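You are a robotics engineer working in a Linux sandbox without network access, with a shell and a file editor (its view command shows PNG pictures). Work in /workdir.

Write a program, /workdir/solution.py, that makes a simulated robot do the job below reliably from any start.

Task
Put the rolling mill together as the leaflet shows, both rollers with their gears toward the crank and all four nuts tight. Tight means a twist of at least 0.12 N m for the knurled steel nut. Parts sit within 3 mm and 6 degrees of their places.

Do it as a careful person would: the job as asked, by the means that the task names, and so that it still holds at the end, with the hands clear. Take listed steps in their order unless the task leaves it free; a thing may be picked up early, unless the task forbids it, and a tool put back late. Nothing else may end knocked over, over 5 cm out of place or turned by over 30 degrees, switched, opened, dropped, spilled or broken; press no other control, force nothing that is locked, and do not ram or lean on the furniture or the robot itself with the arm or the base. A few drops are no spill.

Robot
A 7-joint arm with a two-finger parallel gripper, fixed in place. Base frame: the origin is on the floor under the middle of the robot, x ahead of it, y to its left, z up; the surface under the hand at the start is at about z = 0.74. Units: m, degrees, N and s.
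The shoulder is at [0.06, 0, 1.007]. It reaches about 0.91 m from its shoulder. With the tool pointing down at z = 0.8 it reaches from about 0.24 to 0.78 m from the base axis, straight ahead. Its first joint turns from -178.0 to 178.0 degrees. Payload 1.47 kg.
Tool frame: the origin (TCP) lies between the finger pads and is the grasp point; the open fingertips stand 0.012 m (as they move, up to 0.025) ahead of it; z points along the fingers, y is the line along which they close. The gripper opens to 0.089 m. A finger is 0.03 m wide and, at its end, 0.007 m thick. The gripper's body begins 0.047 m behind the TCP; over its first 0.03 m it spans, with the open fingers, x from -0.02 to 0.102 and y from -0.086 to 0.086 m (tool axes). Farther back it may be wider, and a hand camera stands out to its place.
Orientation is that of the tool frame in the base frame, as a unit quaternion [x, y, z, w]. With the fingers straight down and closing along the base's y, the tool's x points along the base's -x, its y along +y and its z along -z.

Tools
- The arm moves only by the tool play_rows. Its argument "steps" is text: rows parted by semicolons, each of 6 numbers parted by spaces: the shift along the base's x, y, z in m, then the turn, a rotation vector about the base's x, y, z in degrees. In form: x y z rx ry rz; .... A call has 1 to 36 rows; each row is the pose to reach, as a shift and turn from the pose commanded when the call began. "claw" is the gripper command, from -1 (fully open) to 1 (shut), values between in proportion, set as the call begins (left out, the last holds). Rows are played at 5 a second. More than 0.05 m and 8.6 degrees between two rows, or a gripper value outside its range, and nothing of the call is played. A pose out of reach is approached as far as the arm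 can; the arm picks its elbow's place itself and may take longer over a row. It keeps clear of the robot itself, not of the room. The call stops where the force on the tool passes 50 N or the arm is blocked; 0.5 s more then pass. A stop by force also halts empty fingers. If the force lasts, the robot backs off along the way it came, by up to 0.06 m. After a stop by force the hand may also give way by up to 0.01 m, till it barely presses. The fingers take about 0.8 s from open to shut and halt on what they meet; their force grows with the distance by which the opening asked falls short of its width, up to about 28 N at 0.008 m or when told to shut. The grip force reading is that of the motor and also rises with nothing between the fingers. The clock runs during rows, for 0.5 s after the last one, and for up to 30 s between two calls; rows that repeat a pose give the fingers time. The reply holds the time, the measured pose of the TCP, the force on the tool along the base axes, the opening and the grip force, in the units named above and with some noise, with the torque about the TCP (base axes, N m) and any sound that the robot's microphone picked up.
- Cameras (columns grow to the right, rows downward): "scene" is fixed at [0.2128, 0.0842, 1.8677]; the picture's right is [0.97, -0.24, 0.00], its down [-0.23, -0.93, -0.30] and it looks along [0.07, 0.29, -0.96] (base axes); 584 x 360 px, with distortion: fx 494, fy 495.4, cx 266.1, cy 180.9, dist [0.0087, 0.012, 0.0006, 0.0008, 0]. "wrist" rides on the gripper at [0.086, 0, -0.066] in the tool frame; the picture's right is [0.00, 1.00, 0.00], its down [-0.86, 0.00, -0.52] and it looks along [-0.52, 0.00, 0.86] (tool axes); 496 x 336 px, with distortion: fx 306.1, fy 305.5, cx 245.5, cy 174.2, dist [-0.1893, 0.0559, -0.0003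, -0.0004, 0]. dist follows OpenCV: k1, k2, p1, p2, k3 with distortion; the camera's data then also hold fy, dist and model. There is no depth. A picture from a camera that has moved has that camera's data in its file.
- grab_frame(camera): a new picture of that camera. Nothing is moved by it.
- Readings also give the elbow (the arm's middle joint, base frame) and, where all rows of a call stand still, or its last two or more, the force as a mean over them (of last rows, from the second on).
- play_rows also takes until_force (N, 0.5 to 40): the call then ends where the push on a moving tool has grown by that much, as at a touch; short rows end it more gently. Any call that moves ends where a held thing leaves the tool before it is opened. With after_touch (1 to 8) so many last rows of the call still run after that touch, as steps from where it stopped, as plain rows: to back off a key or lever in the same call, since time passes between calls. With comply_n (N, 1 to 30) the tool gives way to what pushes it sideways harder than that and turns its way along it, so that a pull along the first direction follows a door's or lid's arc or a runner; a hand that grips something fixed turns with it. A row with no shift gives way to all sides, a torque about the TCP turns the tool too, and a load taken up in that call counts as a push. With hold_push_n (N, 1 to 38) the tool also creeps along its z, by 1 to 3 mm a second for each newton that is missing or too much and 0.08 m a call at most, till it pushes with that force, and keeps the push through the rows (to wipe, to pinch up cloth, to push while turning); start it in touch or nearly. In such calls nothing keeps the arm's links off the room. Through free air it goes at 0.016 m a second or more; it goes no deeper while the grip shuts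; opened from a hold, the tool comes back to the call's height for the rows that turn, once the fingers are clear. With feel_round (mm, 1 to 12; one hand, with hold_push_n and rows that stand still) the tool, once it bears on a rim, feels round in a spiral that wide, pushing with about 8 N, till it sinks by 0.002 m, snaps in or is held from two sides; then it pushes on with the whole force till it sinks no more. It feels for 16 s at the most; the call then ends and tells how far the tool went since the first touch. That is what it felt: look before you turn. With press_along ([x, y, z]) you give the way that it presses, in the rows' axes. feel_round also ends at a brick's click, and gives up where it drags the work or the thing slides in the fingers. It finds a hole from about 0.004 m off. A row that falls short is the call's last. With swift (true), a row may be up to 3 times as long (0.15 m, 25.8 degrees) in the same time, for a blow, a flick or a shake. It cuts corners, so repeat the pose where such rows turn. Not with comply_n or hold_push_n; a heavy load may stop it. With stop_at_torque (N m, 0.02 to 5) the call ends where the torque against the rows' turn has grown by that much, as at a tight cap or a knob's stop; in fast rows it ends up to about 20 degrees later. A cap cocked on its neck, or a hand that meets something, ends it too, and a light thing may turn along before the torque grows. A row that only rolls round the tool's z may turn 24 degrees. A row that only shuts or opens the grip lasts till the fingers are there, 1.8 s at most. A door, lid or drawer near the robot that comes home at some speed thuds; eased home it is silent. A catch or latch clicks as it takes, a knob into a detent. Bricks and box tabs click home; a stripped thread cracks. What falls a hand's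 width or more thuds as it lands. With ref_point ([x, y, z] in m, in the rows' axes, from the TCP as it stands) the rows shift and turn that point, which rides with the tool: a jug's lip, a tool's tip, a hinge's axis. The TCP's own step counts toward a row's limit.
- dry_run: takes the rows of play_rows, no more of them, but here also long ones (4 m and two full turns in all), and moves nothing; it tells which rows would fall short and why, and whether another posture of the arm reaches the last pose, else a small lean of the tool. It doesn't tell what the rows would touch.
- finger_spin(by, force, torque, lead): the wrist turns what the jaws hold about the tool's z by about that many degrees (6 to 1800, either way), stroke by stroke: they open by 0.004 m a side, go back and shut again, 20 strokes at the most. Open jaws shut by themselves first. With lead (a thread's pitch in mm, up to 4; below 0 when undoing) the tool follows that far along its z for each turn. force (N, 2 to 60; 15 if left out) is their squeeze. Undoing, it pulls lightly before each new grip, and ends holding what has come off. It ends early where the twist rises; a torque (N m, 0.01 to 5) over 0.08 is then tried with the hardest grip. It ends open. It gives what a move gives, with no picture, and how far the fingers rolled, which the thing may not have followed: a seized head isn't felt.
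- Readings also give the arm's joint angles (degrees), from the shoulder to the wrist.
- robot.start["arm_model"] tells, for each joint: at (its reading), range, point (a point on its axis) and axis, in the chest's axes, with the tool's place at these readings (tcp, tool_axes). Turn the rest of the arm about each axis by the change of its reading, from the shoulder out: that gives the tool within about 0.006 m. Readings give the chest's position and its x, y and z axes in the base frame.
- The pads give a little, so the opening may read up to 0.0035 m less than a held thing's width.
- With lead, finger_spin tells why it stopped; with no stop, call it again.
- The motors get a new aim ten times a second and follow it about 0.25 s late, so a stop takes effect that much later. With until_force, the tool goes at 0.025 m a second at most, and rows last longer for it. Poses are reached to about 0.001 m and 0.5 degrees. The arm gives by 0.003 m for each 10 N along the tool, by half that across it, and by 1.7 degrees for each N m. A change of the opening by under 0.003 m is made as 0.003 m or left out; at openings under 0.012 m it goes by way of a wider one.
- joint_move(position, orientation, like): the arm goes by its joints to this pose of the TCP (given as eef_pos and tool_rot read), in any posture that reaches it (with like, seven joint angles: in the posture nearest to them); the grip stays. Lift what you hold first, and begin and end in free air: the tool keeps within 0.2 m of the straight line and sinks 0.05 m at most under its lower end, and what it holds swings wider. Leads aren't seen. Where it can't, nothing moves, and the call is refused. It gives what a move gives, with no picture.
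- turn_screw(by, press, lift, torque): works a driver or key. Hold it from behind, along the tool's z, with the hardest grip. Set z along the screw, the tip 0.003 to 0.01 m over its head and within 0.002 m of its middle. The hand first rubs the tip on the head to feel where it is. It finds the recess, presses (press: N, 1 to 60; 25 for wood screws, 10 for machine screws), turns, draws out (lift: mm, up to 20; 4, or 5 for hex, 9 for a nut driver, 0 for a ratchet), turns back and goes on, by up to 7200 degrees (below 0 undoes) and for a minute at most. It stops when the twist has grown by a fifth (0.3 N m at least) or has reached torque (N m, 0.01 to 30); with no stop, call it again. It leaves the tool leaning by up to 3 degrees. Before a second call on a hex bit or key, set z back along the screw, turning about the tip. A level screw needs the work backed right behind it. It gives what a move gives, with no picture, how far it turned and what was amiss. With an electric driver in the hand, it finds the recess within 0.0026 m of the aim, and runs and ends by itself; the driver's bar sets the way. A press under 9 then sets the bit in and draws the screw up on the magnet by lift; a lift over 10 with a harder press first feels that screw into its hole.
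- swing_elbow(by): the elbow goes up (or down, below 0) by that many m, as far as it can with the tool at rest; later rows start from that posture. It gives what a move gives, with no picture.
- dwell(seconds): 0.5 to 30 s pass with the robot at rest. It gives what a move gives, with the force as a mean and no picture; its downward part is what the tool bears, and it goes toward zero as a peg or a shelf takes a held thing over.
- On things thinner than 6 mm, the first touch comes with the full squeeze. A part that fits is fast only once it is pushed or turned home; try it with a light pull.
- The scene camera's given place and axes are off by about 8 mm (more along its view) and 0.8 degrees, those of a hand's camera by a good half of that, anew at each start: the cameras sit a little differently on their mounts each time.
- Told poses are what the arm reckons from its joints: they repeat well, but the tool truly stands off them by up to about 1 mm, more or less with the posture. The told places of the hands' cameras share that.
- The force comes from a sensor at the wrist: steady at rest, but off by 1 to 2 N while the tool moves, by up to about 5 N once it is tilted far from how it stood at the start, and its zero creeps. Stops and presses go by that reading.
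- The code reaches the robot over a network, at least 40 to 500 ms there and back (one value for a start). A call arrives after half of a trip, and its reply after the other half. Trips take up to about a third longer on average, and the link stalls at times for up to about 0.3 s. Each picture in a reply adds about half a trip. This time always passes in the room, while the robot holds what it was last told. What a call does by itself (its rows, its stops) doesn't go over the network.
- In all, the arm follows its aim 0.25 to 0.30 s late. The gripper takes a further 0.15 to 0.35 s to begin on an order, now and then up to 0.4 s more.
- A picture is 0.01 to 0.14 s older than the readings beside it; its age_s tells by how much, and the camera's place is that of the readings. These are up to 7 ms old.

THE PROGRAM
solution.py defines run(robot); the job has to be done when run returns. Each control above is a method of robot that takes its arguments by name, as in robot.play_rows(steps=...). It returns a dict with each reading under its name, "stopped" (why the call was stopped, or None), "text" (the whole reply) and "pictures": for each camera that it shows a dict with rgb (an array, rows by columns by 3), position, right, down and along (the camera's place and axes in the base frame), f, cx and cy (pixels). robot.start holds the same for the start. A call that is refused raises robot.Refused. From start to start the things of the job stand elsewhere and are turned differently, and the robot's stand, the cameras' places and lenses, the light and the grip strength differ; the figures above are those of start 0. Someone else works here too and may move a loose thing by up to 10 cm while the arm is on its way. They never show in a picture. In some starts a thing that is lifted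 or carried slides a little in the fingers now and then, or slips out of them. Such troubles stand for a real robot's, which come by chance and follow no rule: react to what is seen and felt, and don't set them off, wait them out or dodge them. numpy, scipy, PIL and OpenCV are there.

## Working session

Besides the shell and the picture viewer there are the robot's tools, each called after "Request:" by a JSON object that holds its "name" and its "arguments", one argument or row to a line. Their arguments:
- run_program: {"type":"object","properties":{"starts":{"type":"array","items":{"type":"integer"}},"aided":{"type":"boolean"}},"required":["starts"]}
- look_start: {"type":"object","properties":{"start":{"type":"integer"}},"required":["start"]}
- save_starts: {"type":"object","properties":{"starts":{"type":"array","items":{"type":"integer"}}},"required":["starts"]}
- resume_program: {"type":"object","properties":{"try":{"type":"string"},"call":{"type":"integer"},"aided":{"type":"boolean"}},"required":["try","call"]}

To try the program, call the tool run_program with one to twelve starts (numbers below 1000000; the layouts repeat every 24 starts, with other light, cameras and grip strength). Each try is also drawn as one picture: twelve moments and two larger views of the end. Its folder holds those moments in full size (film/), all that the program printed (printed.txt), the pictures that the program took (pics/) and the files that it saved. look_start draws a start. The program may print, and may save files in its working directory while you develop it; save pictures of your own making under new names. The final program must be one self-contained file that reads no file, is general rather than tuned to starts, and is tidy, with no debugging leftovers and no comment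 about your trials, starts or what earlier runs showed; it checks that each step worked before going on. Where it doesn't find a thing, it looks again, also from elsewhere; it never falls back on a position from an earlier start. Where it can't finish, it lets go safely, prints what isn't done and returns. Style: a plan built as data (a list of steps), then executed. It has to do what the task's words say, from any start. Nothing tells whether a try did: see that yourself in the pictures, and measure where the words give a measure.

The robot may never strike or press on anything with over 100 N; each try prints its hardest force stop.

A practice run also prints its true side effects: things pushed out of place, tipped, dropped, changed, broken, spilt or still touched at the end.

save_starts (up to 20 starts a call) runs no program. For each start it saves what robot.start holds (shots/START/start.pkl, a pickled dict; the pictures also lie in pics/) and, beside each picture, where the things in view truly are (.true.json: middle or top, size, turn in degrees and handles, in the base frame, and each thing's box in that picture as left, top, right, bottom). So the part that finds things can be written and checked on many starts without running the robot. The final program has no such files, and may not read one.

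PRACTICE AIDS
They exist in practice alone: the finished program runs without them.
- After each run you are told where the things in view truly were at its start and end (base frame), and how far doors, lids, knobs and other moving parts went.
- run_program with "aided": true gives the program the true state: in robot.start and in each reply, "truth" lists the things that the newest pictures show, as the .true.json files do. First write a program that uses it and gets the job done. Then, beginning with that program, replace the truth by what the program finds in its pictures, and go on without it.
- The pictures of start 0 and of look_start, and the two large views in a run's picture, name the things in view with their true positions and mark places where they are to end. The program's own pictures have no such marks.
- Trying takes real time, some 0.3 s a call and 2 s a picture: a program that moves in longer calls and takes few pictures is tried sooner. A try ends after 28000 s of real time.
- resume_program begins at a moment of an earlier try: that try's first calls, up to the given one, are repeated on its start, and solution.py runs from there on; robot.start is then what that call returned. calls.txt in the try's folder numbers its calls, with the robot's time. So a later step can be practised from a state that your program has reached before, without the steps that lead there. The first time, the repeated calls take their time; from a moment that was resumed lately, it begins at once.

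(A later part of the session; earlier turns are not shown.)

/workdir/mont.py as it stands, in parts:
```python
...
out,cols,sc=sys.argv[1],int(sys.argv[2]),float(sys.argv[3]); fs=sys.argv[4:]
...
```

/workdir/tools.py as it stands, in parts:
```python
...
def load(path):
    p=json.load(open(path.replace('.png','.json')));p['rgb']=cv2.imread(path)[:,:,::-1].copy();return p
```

```bash
cd /workdir && cat lib0.py vis.py shape.py tools.py mont.py
```

```text
import numpy as np, cv2
from scipy.spatial.transform import Rotation as Rot
CAM=np.array([0.086,0,-0.066]); CAL=np.array([-0.517,0,0.856])
def rz(a): return Rot.from_euler('z',a,degrees=True).as_matrix()
def ry(a): return Rot.from_euler('y',a,degrees=True).as_matrix()
def rx(a): return Rot.from_euler('x',a,degrees=True).as_matrix()
def tool(yaw,tilt=0):
    "camera side toward yaw; tilt>0 lifts the camera side"
    return rz(yaw)@ry(-tilt)@np.diag([1.,-1,-1])
PTS=np.array([[.06,0,0],[.06,0,0],[.06,0,.293],[.1125,0,.293],[.035,0,.6355],[.035,0,.6355],[-.041,0,.7325]])+[0,0,1.007]
AX=np.array([[0,0,1],[0,1,0]]*4,float)[:7]; TCP0=np.array([-.041,0,.8823+1.007]); T0=np.diag([-1.,-1,1])
LO=np.array([-175,-116,-175,-3,-175,-95,-175.]);HI=np.array([175,118,175,181,175,178,175.])
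def fk(q):
    R=np.eye(3);t=np.zeros(3);P=[];A=[]
    for i in range(7):
        P.append(R@PTS[i]+t);A.append(R@AX[i])
        c,s=np.cos(np.radians(q[i])),np.sin(np.radians(q[i]))
        Q=np.array([[c,-s,0],[s,c,0],[0,0,1]]) if i%2==0 else np.array([[c,0,s],[0,1,0],[-s,0,c]])
        t=t+R@(PTS[i]-Q@PTS[i]);R=R@Q
    return R@TCP0+t,R@T0,np.array(P),np.array(A)
def ik(p,R,q0=None):
    w=p-R[:,2]*0.247
    az=np.degrees(np.arctan2(w[1],w[0]-.06))
    if q0 is None:
        q=np.array([az,10,0,100,0,60,0.]); _,R1,_,_=fk(q)
        x=R1.T@R[:,0]; q[6]=np.degrees(np.arctan2(x[1],x[0]))
    else: q=np.array(q0,float)
    for it in range(80):
        p1,R1,P,A=fk(q)
        e=np.r_[p-p1,0.3*Rot.from_matrix(R@R1.T).as_rotvec()]
        if np.linalg.norm(e)<1e-5: break
        J=np.r_[np.cross(A,p1-P).T,0.3*A.T]; J[:,2]=0
        d=np.degrees(J.T@np.linalg.solve(J@J.T+1e-4*np.eye(6),e)); q+=d*min(1,20/np.abs(d).max())
    q=(q+180)%360-180
    return q if np.linalg.norm(e)<1e-3 and (q>LO).all() and (q<HI).all() else None
class Arm:
    def __init__(s,robot):
        s.r=robot; s.last=robot.start; s.sync()
    def go(s,p,R=None,step=0.04,ang=8,hold=1,**kw):
        R=s.R if R is None else R
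        p=np.array(p,float)
        while True:
            d=p-s.p; rv=Rot.from_matrix(R@s.R.T).as_rotvec(degrees=True)
            n=int(max(1,np.ceil(np.linalg.norm(d)/step),np.ceil(np.linalg.norm(rv)/ang)))
            m=min(n,33)
            rows=[np.r_[d,rv]*(i+1)/n for i in range(m)]
            rows+= [rows[-1]]*hold
            s.last=s.r.play_rows(steps=';'.join(' '.join('%.5f'%x for x in r) for r in rows),**kw)
            s.p=s.p+rows[-1][:3]; s.R=Rot.from_rotvec(rows[-1][3:],degrees=True).as_matrix()@s.R
            if s.last['stopped'] or 'out of reach' in s.last['text']:
                print('STOP',s.last['stopped'],s.last['text']); s.sync(); return s.last
            if m==n: return s.last
    def sync(s):
        s.p=np.array(s.last['eef_pos']); s.R=Rot.from_quat(s.last['tool_rot']).as_matrix()
    def jm(s,p,R):
        q=ik(np.array(p),R)
        if q is None: print('no ik',p); return False
        try:
            s.last=s.r.joint_move(position=[float(x) for x in p],orientation=[float(x) for x in Rot.from_matrix(R).as_quat()],like=[float(x) for x in q])
        except s.r.Refused as e:
            print('refused',e); return False
        s.p=np.array(p,float); s.R=R
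        print('jm',np.round(p,4),np.round(q,1),s.last['eef_pos'],s.last['joint angles'],s.last['clock'],s.last['stopped'])
        return True
    def lookpose(s,target,dist,yaw,tilt=0):
        R=tool(yaw,tilt)
        c=np.array(target)-R@CAL*dist
        return c-R@CAM,R
import numpy as np, cv2
from scipy.spatial.transform import Rotation as Rot

def pose(xyz=(0,0,0), R=None):
    T=np.eye(4); T[:3,3]=xyz
    if R is not None: T[:3,:3]=R
    return T
def rz(a): return Rot.from_euler('z',a,degrees=True).as_matrix()
def ry(a): return Rot.from_euler('y',a,degrees=True).as_matrix()
def rx(a): return Rot.from_euler('x',a,degrees=True).as_matrix()
def twist(v): return pose(v[:3],Rot.from_rotvec(v[3:]).as_matrix())
def apply(T,X): return X@T[:3,:3].T+T[:3,3]
inv=np.linalg.inv

class Box:
    def __init__(s,lo,hi,edges=1.0):
        s.lo=np.array(lo,float)/1000; s.hi=np.array(hi,float)/1000; s.edges=edges
    def contour(s,eye,step):
        P=[];D=[]
        for a in range(3):
            b,c=(a+1)%3,(a+2)%3
            n=max(1,int((s.hi[a]-s.lo[a])/step))
            t=s.lo[a]+(np.arange(n)+.5)/n*(s.hi[a]-s.lo[a])
            for u in (s.lo[b],s.hi[b]):
                for v in (s.lo[c],s.hi[c]):
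                    p=np.empty((n,3));p[:,a]=t;p[:,b]=u;p[:,c]=v
                    P.append(p);D.append(np.tile(np.eye(3)[a],(n,1)))
        return np.vstack(P),np.vstack(D)
    def span(s,o,d):
        d=np.where(np.abs(d)<1e-12,1e-12,d)
        a=(s.lo+5e-5-o)/d;b=(s.hi-5e-5-o)/d
        return np.minimum(a,b).max(1),np.maximum(a,b).min(1)
class Cyl:
    def __init__(s,c,r,h0,h1,axis=2,edges=1.0):
        s.a=axis;s.bc=[i for i in range(3) if i!=axis];s.c=np.array(c,float)/1000;s.r=r/1000;s.h=(h0/1000,h1/1000);s.edges=edges
    def at(s,ang,h):
        p=np.empty((len(ang),3));p[:,s.a]=h;p[:,s.bc]=s.c+s.r*np.c_[np.cos(ang),np.sin(ang)];return p
    def contour(s,eye,step):
        n=max(12,int(2*np.pi*s.r/step));ang=np.arange(n)*2*np.pi/n
        d=np.zeros((n,3));d[:,s.bc]=np.c_[-np.sin(ang),np.cos(ang)]
        if s.h[0]==s.h[1]: return s.at(ang,s.h[0]),d
        P=[s.at(ang,h) for h in s.h];D=[d,d]
        e=eye[s.bc]-s.c;L=np.linalg.norm(e)
        if L>s.r:
            m=max(1,int((s.h[1]-s.h[0])/step));h=s.h[0]+(np.arange(m)+.5)/m*(s.h[1]-s.h[0])
            for k in (-1,1):
                P.append(s.at(np.full(m,np.arctan2(e[1],e[0])+k*np.arccos(s.r/L)),h));D.append(np.tile(np.eye(3)[s.a],(m,1)))
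        return np.vstack(P),np.vstack(D)
    def span(s,o,d):
        da=np.where(np.abs(d[:,s.a])<1e-12,1e-12,d[:,s.a])
        a=(s.h[0]+5e-5-o[s.a])/da;b=(s.h[1]-5e-5-o[s.a])/da
        e=o[s.bc]-s.c;q=d[:,s.bc];A=(q*q).sum(1)+1e-18;B=q@e;disc=B*B-A*(e@e-(s.r-5e-5)**2)
        w=np.sqrt(np.maximum(disc,0))
        lo=np.maximum(np.minimum(a,b),(-B-w)/A);hi=np.minimum(np.maximum(a,b),(-B+w)/A)
        return lo,np.where((disc>0)&(s.h[1]>s.h[0]),hi,-np.inf)

class View:
    def __init__(s,p):
        s.rgb=np.asarray(p['rgb']); R=np.array([p['right'],p['down'],p['along']],float).T
        u,_,vt=np.linalg.svd(R); s.told=pose(p['position'],u@vt); s.T=s.told.copy()
        s.f=np.array([p['f'],p.get('fy',p['f'])]);s.c=np.array([p['cx'],p['cy']]);s.k=np.array(p.get('dist',[0]*5),float)
        s.img=cv2.GaussianBlur(s.rgb.astype(np.float32),(0,0),0.6)
    def pix(s,Xc):
        z=np.maximum(Xc[:,2],1e-3);x=Xc[:,0]/z;y=Xc[:,1]/z;r=np.minimum(x*x+y*y,2.0);k1,k2,p1,p2,k3=s.k
        g=1+r*(k1+r*(k2+r*k3))
        return np.c_[x*g+2*p1*x*y+p2*(r+2*x*x),y*g+p1*(r+2*y*y)+2*p2*x*y]*s.f+s.c
    def project(s,X): return s.pix(apply(inv(s.T),np.atleast_2d(X)))
    def sample(s,uv):
        sh=uv.shape[:-1]; uv=uv.reshape(len(uv),-1,2).astype(np.float32)
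        return cv2.remap(s.img,uv,None,cv2.INTER_CUBIC,borderMode=cv2.BORDER_REPLICATE).reshape(*sh,3)
    def inside(s,uv,m=3):
        h,w=s.rgb.shape[:2];return (uv[:,0]>m)&(uv[:,0]<w-1-m)&(uv[:,1]>m)&(uv[:,1]<h-1-m)
def hidden(solids,eye,P):
    d=P-eye;h=np.zeros(len(P),bool);lim=1-3e-4/np.linalg.norm(d,axis=1)
    for s in solids:
        a,b=s.span(eye,d);h|=(a<b)&(a<lim)&(b>0)
    return h
def outline(solids,T,view,others=(),px=3):
    C=inv(view.T)@T;eye=inv(C)[:3,3];step=px*np.linalg.norm(eye)/view.f[0]
    c=[(*s.contour(eye,step),s.edges,i) for i,s in enumerate(solids) if s.edges]
    P=np.vstack([x[0] for x in c]);D=np.vstack([x[1] for x in c]);W=np.concatenate([np.full(len(x[0]),x[2]) for x in c]);I=np.concatenate([np.full(len(x[0]),x[3]) for x in c])
    uv=view.pix(apply(C,P));ok=view.inside(uv)&~hidden(solids,eye,P)
    for so,To in others:
        ok&=~hidden(so,apply(inv(To),view.T[:3,3]),apply(inv(To)@T,P))
    t=view.pix(apply(C,P+D*1e-4))-uv;t/=np.linalg.norm(t,axis=1,keepdims=True)+1e-12
    return P[ok],uv[ok],np.c_[-t[:,1],t[:,0]][ok],W[ok],I[ok],ok
def seek(view,uv,n,reach):
    s=np.arange(-reach-1,reach+1.01,0.5);t=np.c_[n[:,1],-n[:,0]]
    c=sum(view.sample((uv+k*t)[:,None]+n[:,None]*s[:,None]) for k in (-1,0,1))/3
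    c=c/(c.mean((1,2),keepdims=True)+40)
    g=np.linalg.norm(c[:,2:]-c[:,:-2],axis=2);s=s[1:-1]
    m=g[:,1:-1];peak=(m>=g[:,:-2])&(m>g[:,2:])
    sc=np.where(peak,np.sqrt(m)*np.exp(-.5*(s[1:-1]/reach)**2*2),0)
    i=sc.argmax(1)+1;r=np.arange(len(uv));a,b,c=g[r,i-1],g[r,i],g[r,i+1]
    off=s[i]+0.25*(a-c)/np.minimum(a-2*b+c,-1e-9)
    w=np.where(sc.max(1)>0,np.clip((b-0.02)/0.1,0,1),0)
    return np.where(w>0,off,0),w
def draw(view,items,sc=3,roi=None,gam=0.8):
    im=cv2.resize((255*(view.rgb[:,:,::-1]/255.)**gam).astype(np.uint8),None,fx=sc,fy=sc,interpolation=cv2.INTER_CUBIC)
    for so,T in items:
        uv=outline(so,T,view,px=2)[1]
        for p in (uv+.5)*sc-.5: cv2.circle(im,(int(round(p[0])),int(round(p[1]))),1 if sc>3 else 0,(255,0,255),-1)
    if roi is not None:
        x,y,w,h=[int(v*sc) for v in roi]; im=cv2.getRectSubPix(im,(w,h),(x,y))
    return im
from vis import *
def allpts(solids,T,view,eye,step):
    return np.vstack([s.contour(eye,step)[0] for s in solids if s.edges])
def fitshape(make,P,free,T,V,cal,docal=False,reaches=(6,4,3,2,2,1.5,1.5),dof=(0,1,2,5),others=(),verbose=True):
    P=dict(P)
    for reach in reaches:
        rows=[];res=[];ws=[];vi=[]
        for k,v in enumerate(V):
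            v.T=v.told@cal
            so=make(P); X,uv,n,W,I,ok=outline(so,T,v,others)
            if len(X)<5: continue
            off,w=seek(v,uv,n,reach)
            C=inv(v.T)@T;eye=inv(C)[:3,3];step=3*np.linalg.norm(eye)/v.f[0]
            J=[]
            for d in dof:
                e=np.zeros(6);e[d]=1e-6;J.append(((v.pix(apply(C@twist(e),X))-uv)*n).sum(1)/1e-3)
            for f in free:
                Q=dict(P);Q[f]+=1e-5;X2=allpts(make(Q),T,v,eye,step)
                J.append(((v.pix(apply(C,X2[ok]))-uv)*n).sum(1)/1e-5 if len(X2)==len(ok) else np.zeros(len(X)))
            if docal:
                for d in range(6):
                    e=np.zeros(6);e[d]=1e-6;J.append(((v.pix(apply(inv(twist(e))@C,X))-uv)*n).sum(1)/1e-3)
            rows.append(np.array(J).T);res.append(off);ws.append(w*W);vi.append(np.full(len(off),k))
        J=np.vstack(rows);r=np.concatenate(res);w0=np.concatenate(ws);x=np.zeros(J.shape[1]);vi=np.concatenate(vi)
        for it in range(8):
            e=r-J@x;w=w0/(1+(e/(reach*0.25))**2)**1.5
            x=np.linalg.solve(J.T@(J*w[:,None])+np.eye(len(x))*1e-2,J.T@(w*r))
        e=np.zeros(6);e[list(dof)]=x[:len(dof)]*1e-3;T=T@twist(e)
        for i,f in enumerate(free):P[f]+=x[len(dof)+i]
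        if docal: cal=cal@twist(x[-6:]*1e-3)
    e=r-J@x
    for v in V:v.T=v.told@cal
    if verbose:
        print({k:round(float(P[k]),2) for k in free});print('pose',np.round(T[:3,3],4),np.round(Rot.from_matrix(T[:3,:3]).as_euler('xyz',degrees=True),2),'med res',np.round([np.median(np.abs(e[(vi==k)&(w0>.3)])) for k in np.unique(vi)],2))
        if docal: print('cal',np.round(cal[:3,3]*1000,2),np.round(Rot.from_matrix(cal[:3,:3]).as_rotvec(degrees=True),3))
    return P,T,cal
import numpy as np, cv2, json, pickle
def K(p): return np.array([[p['f'],0,p['cx']],[0,p.get('fy',p['f']),p['cy']],[0,0,1.]])
def Rc(p): return np.array([p['right'],p['down'],p['along']],float).T
def ray(p,uv):
    uv=np.array(uv,float).reshape(-1,1,2)
    n=cv2.undistortPointsIter(uv,K(p),np.array(p['dist'],float),None,None,(3,50,1e-9)).reshape(-1,2)
    return np.c_[n,np.ones(len(n))]@Rc(p).T
def onz(p,uv,z):
    d=ray(p,uv);o=np.array(p['position']);return o+d*((z-o[2])/d[:,2])[:,None]
def proj(p,X):
    X=(np.array(X,float).reshape(-1,3)-np.array(p['position']))@Rc(p)
    return cv2.projectPoints(X,np.zeros(3),np.zeros(3),K(p),np.array(p['dist'],float))[0].reshape(-1,2)
def load(path):
    p=json.load(open(path.replace('.png','.json')));p['rgb']=cv2.imread(path)[:,:,::-1].copy();return p
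import sys,cv2,numpy as np
out,cols,sc=sys.argv[1],int(sys.argv[2]),float(sys.argv[3]); fs=sys.argv[4:]
import os
rot=os.environ.get('ROT')
ims=[]
for f in fs:
    im=cv2.imread(f)
    if rot: im=im[::-1,::-1].copy()
    im=cv2.resize(im,None,fx=sc,fy=sc,interpolation=cv2.INTER_CUBIC)
    cv2.putText(im,f.split('/')[-1][:-4],(3,14),0,0.5,(0,255,255),1)
    ims.append(im)
H=max(i.shape[0] for i in ims);W=max(i.shape[1] for i in ims)
ims=[cv2.copyMakeBorder(i,0,H-i.shape[0],0,W-i.shape[1],0) for i in ims]
while len(ims)%cols: ims.append(ims[0]*0)
cv2.imwrite(out,np.vstack([np.hstack(ims[i:i+cols]) for i in range(0,len(ims),cols)]))
```

```bash
cd /workdir && cat m4.py && tail -n 20 solution.py && ls runs/008_start0/pics && python3 mont.py v/a.png 4 0.8 runs/008_start0/pics/0{00,0[1-9],1*}_wrist.png
```

```text
from shape import *
import pickle,sys
log=pickle.load(open('runs/005_start3/log.pkl','rb'))
V=[View(l['pic']) for l in log[:34]]
T,cal=pickle.load(open('m2.pkl','rb'))
def block(h): return [Box([-10,-40,0],[10,-7.7,h]),Box([-10,7.7,0],[10,40,h]),Box([-10,-8,0],[10,8,h-8],0)]+[Cyl([0,k*30],4.6,h,h,edges=3) for k in (-1,1)]
cap=[Box([-10,-40,0],[10,40,18])]+[Cyl([0,k*30],4.6,18,18,edges=3) for k in (-1,1)]
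br=[Box([-34,-19,0],[34,19,12]),Box([34,-40,0],[56,40,12]),Box([-56,-40,0],[-34,40,12])]+[Cyl([x,0],3.75,12,23) for x in(-45,0,45)]+[Cyl([x,y],4.6,12,12,edges=3) for x in(-45,45) for y in (-30,30)]
mill=[Box([-66,-48,0],[91,61,22],.2),Box([.5,-83.7,0],[23.5,96,6]),Box([63,26,22],[90,59,65],0)]+[Cyl([x,y],3.75,22,113) for x in(-45,45) for y in (-30,30)]+[Cyl([x,y],4,113,126,edges=0) for x in(-45,45) for y in (-30,30)]+[Cyl([x,y],3,128,128) for x in(-45,45) for y in (-30,30)]
O=[[mill,T],[br,pose([.4034,-.0024,.74],rz(-64))]]+[[s,pose([x,y,.74],rz(a))] for s,x,y,a in [(block(26),.536,.261,-119),(block(26),.433,.286,-143),(block(16),.509,.149,79),(block(16),.365,.21,-175),(cap,.603,.145,-147),(cap,.407,.116,-96)]]
def fingers(): return [Box([-16,44,-60],[16,60,13]),Box([-16,-60,-60],[16,-44,13])]
MOUNT=pose([.086,0,-.066],np.array([[0,1,0],[-.856,0,-.517],[-.517,0,.856]]).T)
intr=int(sys.argv[1]);perview=int(sys.argv[2])
dv=[np.eye(4) for v in V]
for reach in (4,3,2,2,1.5,1.5,1.5):
    JJ=[];rr=[];ww=[];vi=[];n0=4*len(O);N=n0+6+5+3*len(V)
    for k,v in enumerate(V):
        v.T=dv[k]@v.told@cal
        for j,(so,T) in enumerate(O):
            X,uv,n,W,I,ok=outline(so,T,v,[(fingers(),v.told@inv(MOUNT))]+([(mill,O[0][1])] if j else []))
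            if len(X)<20: continue
            off,w=seek(v,uv,n,reach);C=inv(v.T)@T;J=np.zeros((len(X),N))
            g=lambda C:((v.pix(apply(C,X))-uv)*n).sum(1)/1e-3
            for i,d in enumerate((0,1,2,5)): J[:,4*j+i]=g(C@twist(np.eye(6)[d]*1e-6))
            for d in range(6): J[:,n0+d]=g(inv(twist(np.eye(6)[d]*1e-6))@C)
            if intr:
                J[:,n0+6]=((uv-v.c)*n).sum(1)*1e-3;J[:,n0+7]=((uv-v.c)*n)[:,1]*1e-3;J[:,n0+8:n0+10]=n
                v.k[0]+=1e-6;J[:,n0+10]=g(C);v.k[0]-=1e-6
            if perview:
                for d in range(3): J[:,n0+11+3*k+d]=g(inv(twist(np.eye(6)[d]*1e-6)@v.T)@T)
            JJ.append(J);rr.append(off);ww.append(w*W);vi.append(np.full(len(X),k))
    J=np.vstack(JJ);r=np.concatenate(rr);w0=np.concatenate(ww);x=np.zeros(N);vi=np.concatenate(vi)
    pr=np.r_[np.full(n0+11,1e-3),np.full(3*len(V),30.)];x0=np.r_[np.zeros(n0+11),np.concatenate([d[:3,3]*1000 for d in dv])]
    for it in range(5):
        e=r-J@x;w=w0/(1+(e/(reach*0.25))**2)**1.5
        x=np.linalg.solve(J.T@(J*w[:,None])+np.diag(pr),J.T@(w*r)-pr*x0)
    for j in range(len(O)):
        e=np.zeros(6);e[[0,1,2,5]]=x[4*j:4*j+4]*1e-3;O[j][1]=O[j][1]@twist(e)
    cal=cal@twist(x[n0:n0+6]*1e-3)
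    for k,v in enumerate(V):
        v.f*=1+x[n0+6]*1e-3;v.f[1]*=1+x[n0+7]*1e-3;v.c+=x[n0+8:n0+10];v.k[0]+=x[n0+10]*1e-3;dv[k][:3,3]+=x[n0+11+3*k:n0+14+3*k]*1e-3
e=r-J@x
print('med res',np.round([np.median(np.abs(e[(vi==k)&(w0>.3)])) for k in np.unique(vi) if ((vi==k)&(w0>.3)).any()],2))
print('cal',np.round(cal[:3,3]*1000,2),np.round(Rot.from_matrix(cal[:3,:3]).as_rotvec(degrees=True),3),V[0].f,V[0].c,V[0].k, log[0]['pic']['f'],log[0]['pic']['fy'],log[0]['pic']['cx'],log[0]['pic']['cy'],log[0]['pic']['dist'])
for s,T in O: print(np.round(T[:3,3],4),np.round(Rot.from_matrix(T[:3,:3]).as_euler('xyz',degrees=True)[2],2))
if perview: print(np.round([d[:3,3]*1000 for d in dv[:24]],2).T)
pickle.dump((O[0][1],cal),open(f'm4_{intr}{perview}.pkl','wb'))
        return c-R@CAM,R
def run(robot):
    a=Arm(robot)
    th=robot.start['truth']
    if isinstance(th,dict): th=th.get('things',th)
    r=sorted([t for t in th if 'roller' in t['name']],key=lambda t:np.hypot(*t['centre'][:2]))[0]
    yaw=r['yaw']+2;R=rz(yaw-90);M=np.array([*r['centre'][:2],.74])-R@[.305,-.007,0]
    print('MILL',M[0],M[1],yaw-90)
    a.go(a.p+[0,0,.03],claw=-1)
    def shot(t,d,opts):
        for dl,tilt in opts:
            p,Rt=a.lookpose(M+R@t,d,yaw+dl,tilt)
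            q=ik(p,Rt)
            if q is not None and q[3]<165 and abs(q[6])<168 and a.jm(p,Rt):
                robot.grab_frame(camera='wrist');return
        print('none',t)
    for dl,d,tilt in [(135,.26,0),(90,.2,0),(90,.26,31),(30,.26,0),(-30,.26,0),(-90,.26,31),(-90,.2,0),(-135,.26,0)]:
        shot([0.01,0,.07 if d>.21 else .1],d,[(dl,tilt)])
    for u,w in [(.21,-.13),(.42,-.13),(.42,.11),(.21,.11),(0,.11),(-.21,.11),(-.42,.11),(-.42,-.13),(-.21,-.13),(0,-.13)]:
        shot([u,w,0],.33,[(0,31),(0,20),(0,10),(0,0)])
000_scene.json
000_scene.png
000_wrist.json
000_wrist.png
003_wrist.json
003_wrist.png
006_wrist.json
006_wrist.png
008_wrist.json
008_wrist.png
010_wrist.json
010_wrist.png
013_wrist.json
013_wrist.png
016_wrist.json
016_wrist.png
018_wrist.json
018_wrist.png
020_wrist.json
020_wrist.png
023_wrist.json
023_wrist.png
025_wrist.json
025_wrist.png
027_wrist.json
027_wrist.png
030_wrist.json
030_wrist.png
032_wrist.json
032_wrist.png
034_wrist.json
034_wrist.png
037_wrist.json
037_wrist.png
039_wrist.json
039_wrist.png
041_wrist.json
041_wrist.png
044_wrist.json
044_wrist.png
```

View /workdir/v/a.png

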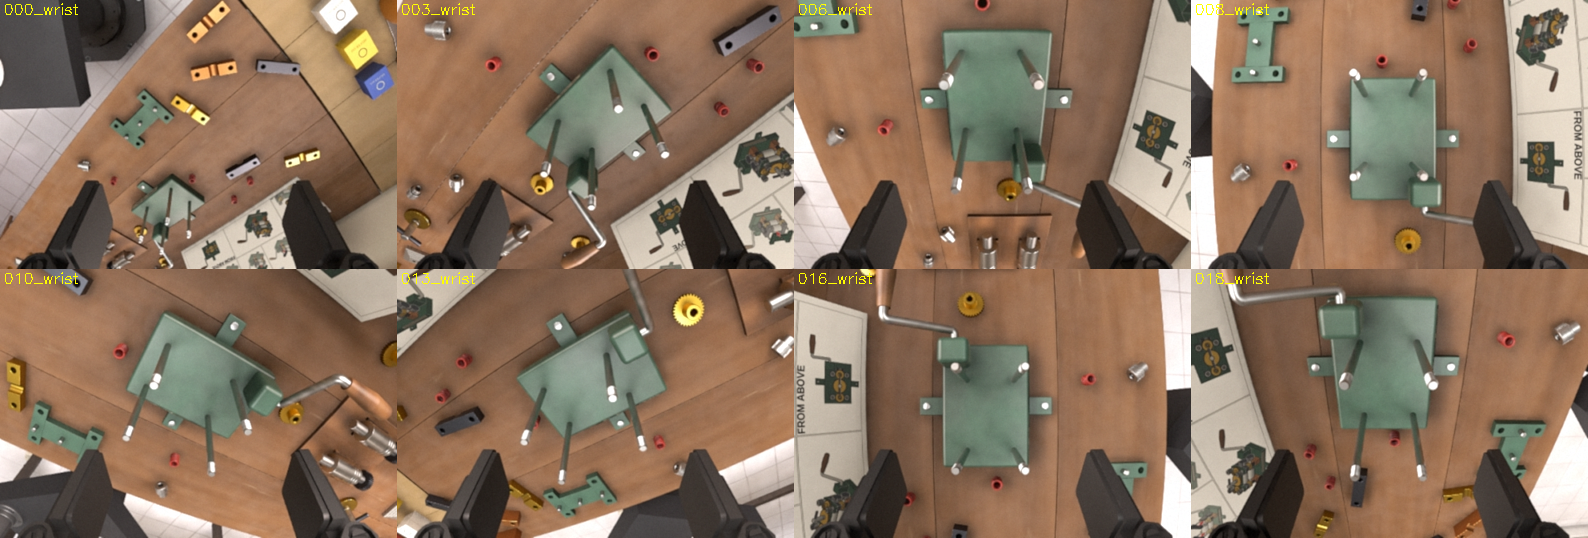

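View /workdir/start0/pics/000_scene.png

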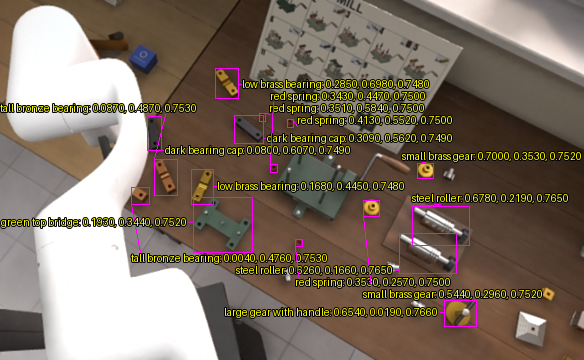

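```bash
cd /workdir && python3 mont.py v/a.png 3 1.0 $(ls runs/008_start0/pics/*_wrist.png | tail -n 10 | head -n 9) && python3 mont.py v/b.png 4 0.8 $(for s in 0 1 2 3 4 5 6 7 8 9 10 11; do ls runs/008_start$s/pics/*_wrist.png | sed -n 10p; done)
```

```text
(no output)
```

View /workdir/v/a.png

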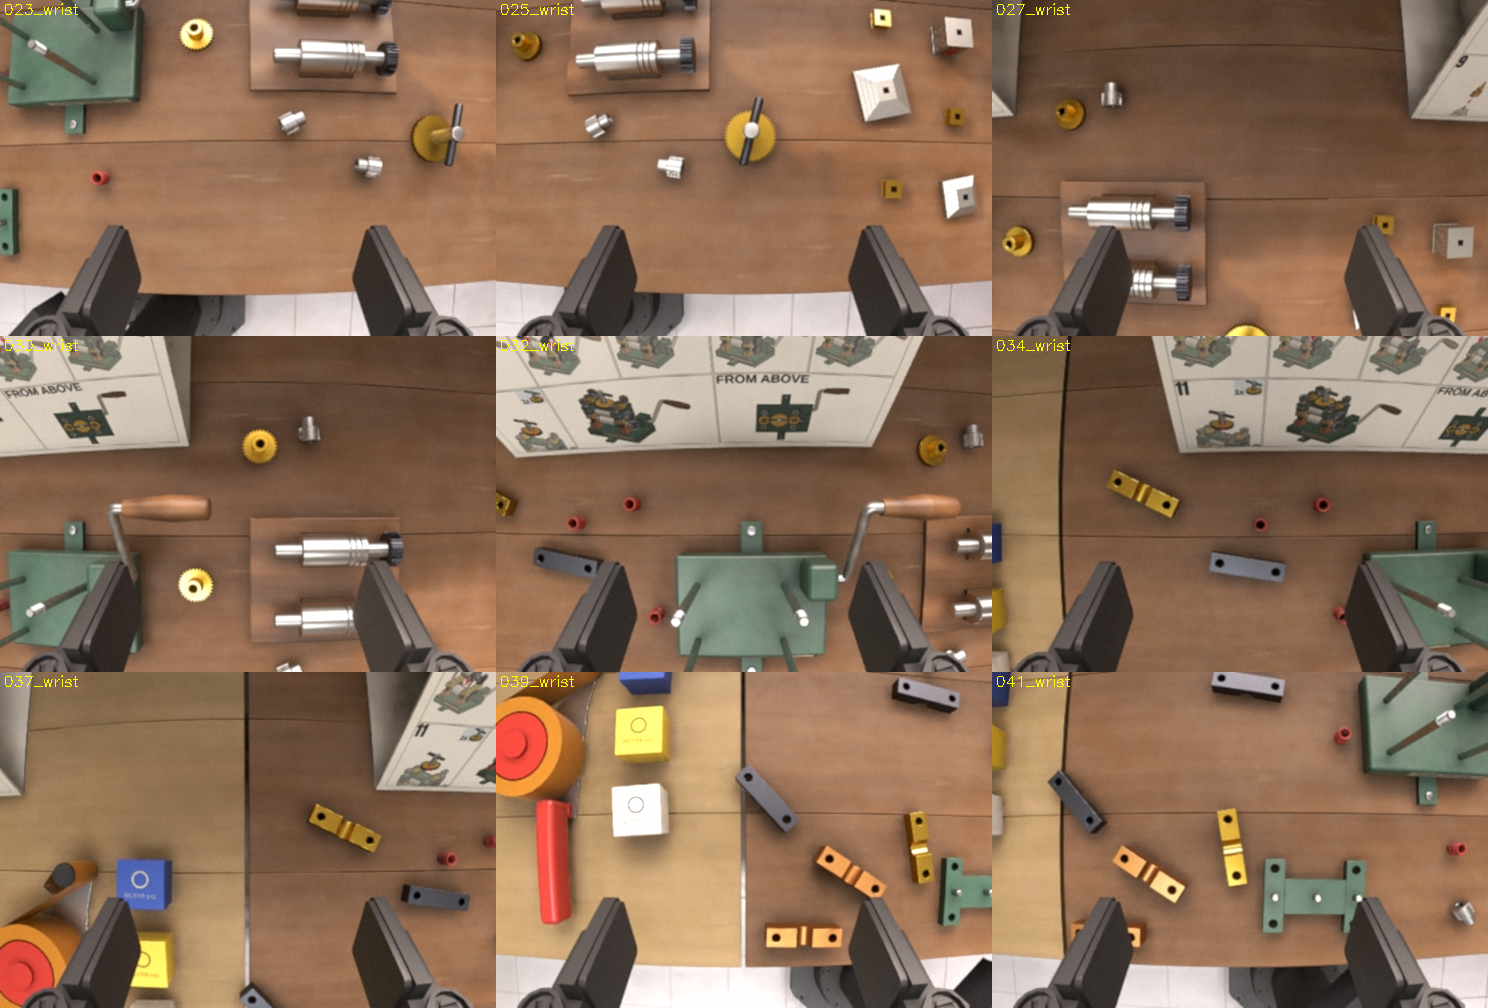

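View /workdir/v/b.png

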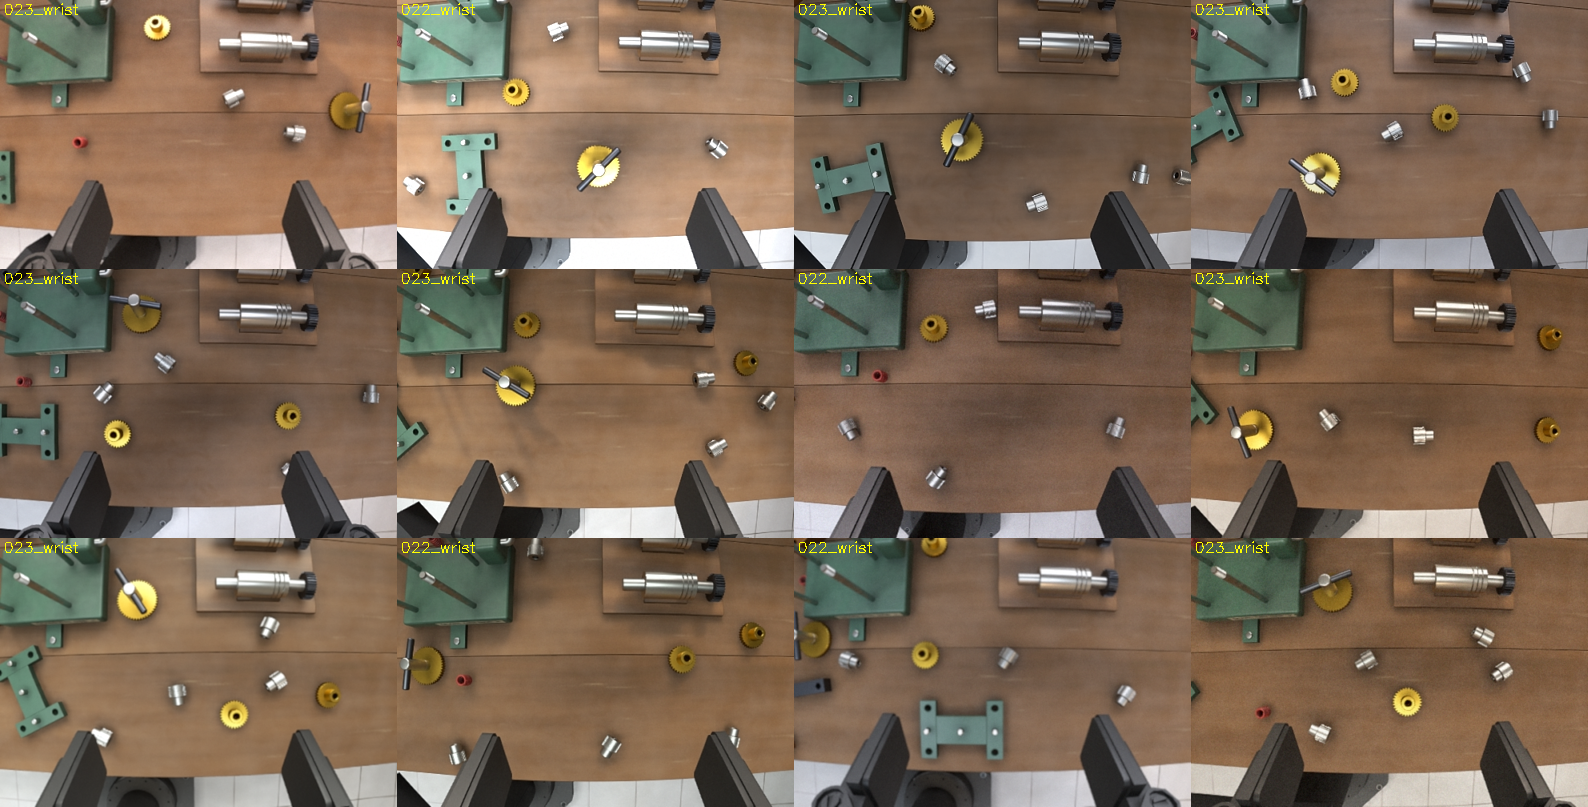

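```bash
cd /workdir && python3 - <<'E'
import pickle,json,numpy as np,glob
for s in range(12):
    st=pickle.load(open(f'shots/{s}/start.pkl','rb'))
    w=st['pictures']['wrist'];sc=st['pictures']['scene']
    tr=json.load(open(glob.glob(f'shots/{s}/pics/*scene.true.json')[0]))
    th=tr['things'] if isinstance(tr,dict) else tr
    z=[t['centre'][2] for t in th if 'roller' in t['name']]
    print(s,st['eef_pos'],st['tool_rot'],st['width'],np.round(w['position'],4),w['along'],w['f'],w['cx'],w['cy'],z,np.round(sc['position'],2),sc['f'],open(f'runs/008_start{s}/printed.txt').readline()[:60].strip())
print(json.load(open('runs/008_start2/pics/023_wrist.json')))
E
cat runs/008_start2/calls.txt | head -5; python3 mont.py v/a.png 4 0.66 shots/{0..11}/pics/*scene.png
```

```text
0 [0.0589, 0.4578, 1.1177] [-0.001, 1.0, 0.0, 0.001] 0.0889 [-0.0272  0.4569  1.1836] [ 5.17e-01  2.00e-04 -8.56e-01] 306.1 245.5 174.2 [0.765, 0.765] [0.21 0.08 1.87] 494.0 MILL 0.41528217920640886 0.38661731573020286 -45.0
1 [0.225, 0.3694, 1.1028] [0.0, 1.0, 0.0, 0.0] 0.0888 [0.1393 0.3701 1.1687] [ 5.158e-01 -4.000e-04 -8.567e-01] 306.1 245.5 174.2 [0.765, 0.765] [0.21 0.04 1.83] 438.4 MILL 0.4852821792064088 0.31661731573020285 -45.0
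2 [0.3471, 0.3066, 1.1] [-0.001, 1.0, 0.001, 0.001] 0.0888 [0.261 0.306 1.166] [ 0.5179  0.0014 -0.8555] 306.1 245.5 174.2 [0.765, 0.765] [-0.25  0.3   1.51] 514.9 MILL 0.4852821792064088 0.31661731573020285 -45.0
3 [0.3831, -0.0808, 1.1355] [0.0, 1.0, 0.001, -0.001] 0.0887 [ 0.2965 -0.0801  1.2018] [ 0.5153  0.0023 -0.857 ] 306.1 245.5 174.2 [0.765, 0.765] [ 0.03 -0.09  2.14] 514.9 MILL 0.5169999999999999 -0.07 -90.0
4 [0.4785, -0.2333, 1.1092] [0.0, 1.0, 0.0, -0.001] 0.0887 [ 0.3926 -0.2327  1.1753] [ 5.166e-01 -2.000e-04 -8.562e-01] 306.1 245.5 174.2 [0.765, 0.765] [ 0.25 -0.06  1.86] 486.4 MILL 0.5169999999999999 -0.12 -90.0
5 [0.2715, 0.2783, 1.0499] [-0.001, 1.0, 0.0, 0.0] 0.0888 [0.1854 0.2777 1.1156] [ 0.5161  0.0017 -0.8565] 306.1 245.5 174.2 [0.765, 0.765] [0.31 0.13 1.85] 514.9 MILL 0.4502821792064089 0.35161731573020283 -45.0
6 [0.3014, 0.3325, 1.0367] [0.0, 1.0, -0.001, -0.001] 0.0888 [0.2146 0.3326 1.1029] [ 0.5162 -0.0017 -0.8564] 306.1 245.5 174.2 [0.765, 0.765] [ 0.03 -0.47  1.66] 457.0 MILL 0.567 0.02999999999999997 -90.0
7 [0.2109, -0.3575, 1.1282] [0.001, 1.0, 0.0, 0.0] 0.0889 [ 0.1235 -0.3572  1.1942] [ 0.5183 -0.0023 -0.8552] 306.1 245.5 174.2 [0.765, 0.765] [0.37 0.31 1.55] 453.5 MILL 0.28061731573020277 -0.45028217920640884 -135.0
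8 [0.3869, 0.0577, 1.1174] [-0.002, 1.0, -0.002, 0.0] 0.0887 [0.3    0.0586 1.1832] [ 0.5174 -0.0009 -0.8558] 306.1 245.5 174.2 [0.765, 0.765] [0.14 0.37 1.79] 436.7 MILL 0.4852821792064088 0.4576173157302028 -45.0
9 [0.2032, 0.372, 1.0946] [-0.001, 1.0, 0.0, 0.001] 0.0888 [0.1166 0.3727 1.1606] [ 5.186e-01  7.000e-04 -8.551e-01] 306.1 245.5 174.2 [0.765, 0.765] [ 0.35 -0.06  1.85] 420.0 MILL 0.4852821792064088 0.31661731573020285 -45.0
10 [0.3888, 0.2649, 1.1067] [-0.001, 1.0, 0.0, 0.001] 0.0889 [0.3023 0.2657 1.1724] [ 5.178e-01  3.000e-04 -8.555e-01] 306.1 245.5 174.2 [0.765, 0.765] [-0.19  0.42  1.7 ] 438.0 MILL 0.4852821792064088 0.4576173157302028 -45.0
11 [0.4073, -0.1423, 1.0965] [0.001, 1.0, 0.0, 0.0] 0.0888 [ 0.3211 -0.1428  1.1624] [ 0.5168 -0.001  -0.8562] 306.1 245.5 174.2 [0.765, 0.765] [0.23 0.1  1.87] 514.9 MILL 0.5169999999999999 -0.020000000000000018 -90.0
{'position': [0.5428, 0.0765, 1.0703], 'right': [0.7076, -0.7067, -0.0026], 'down': [-0.7067, -0.7076, -0.002], 'along': [-0.0004, 0.0033, -1.0], 'f': 306.1, 'cx': 245.5, 'cy': 174.2, 'fy': 305.5, 'dist': [-0.1893, 0.0559, -0.0003, -0.0004, 0], 'model': 'radial', 'age_s': 0.038}
1 1.1 s play_rows
2 2.7 s joint_move
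3 3.0 s grab_frame
4 5.0 s joint_move
5 5.3 s grab_frame
```

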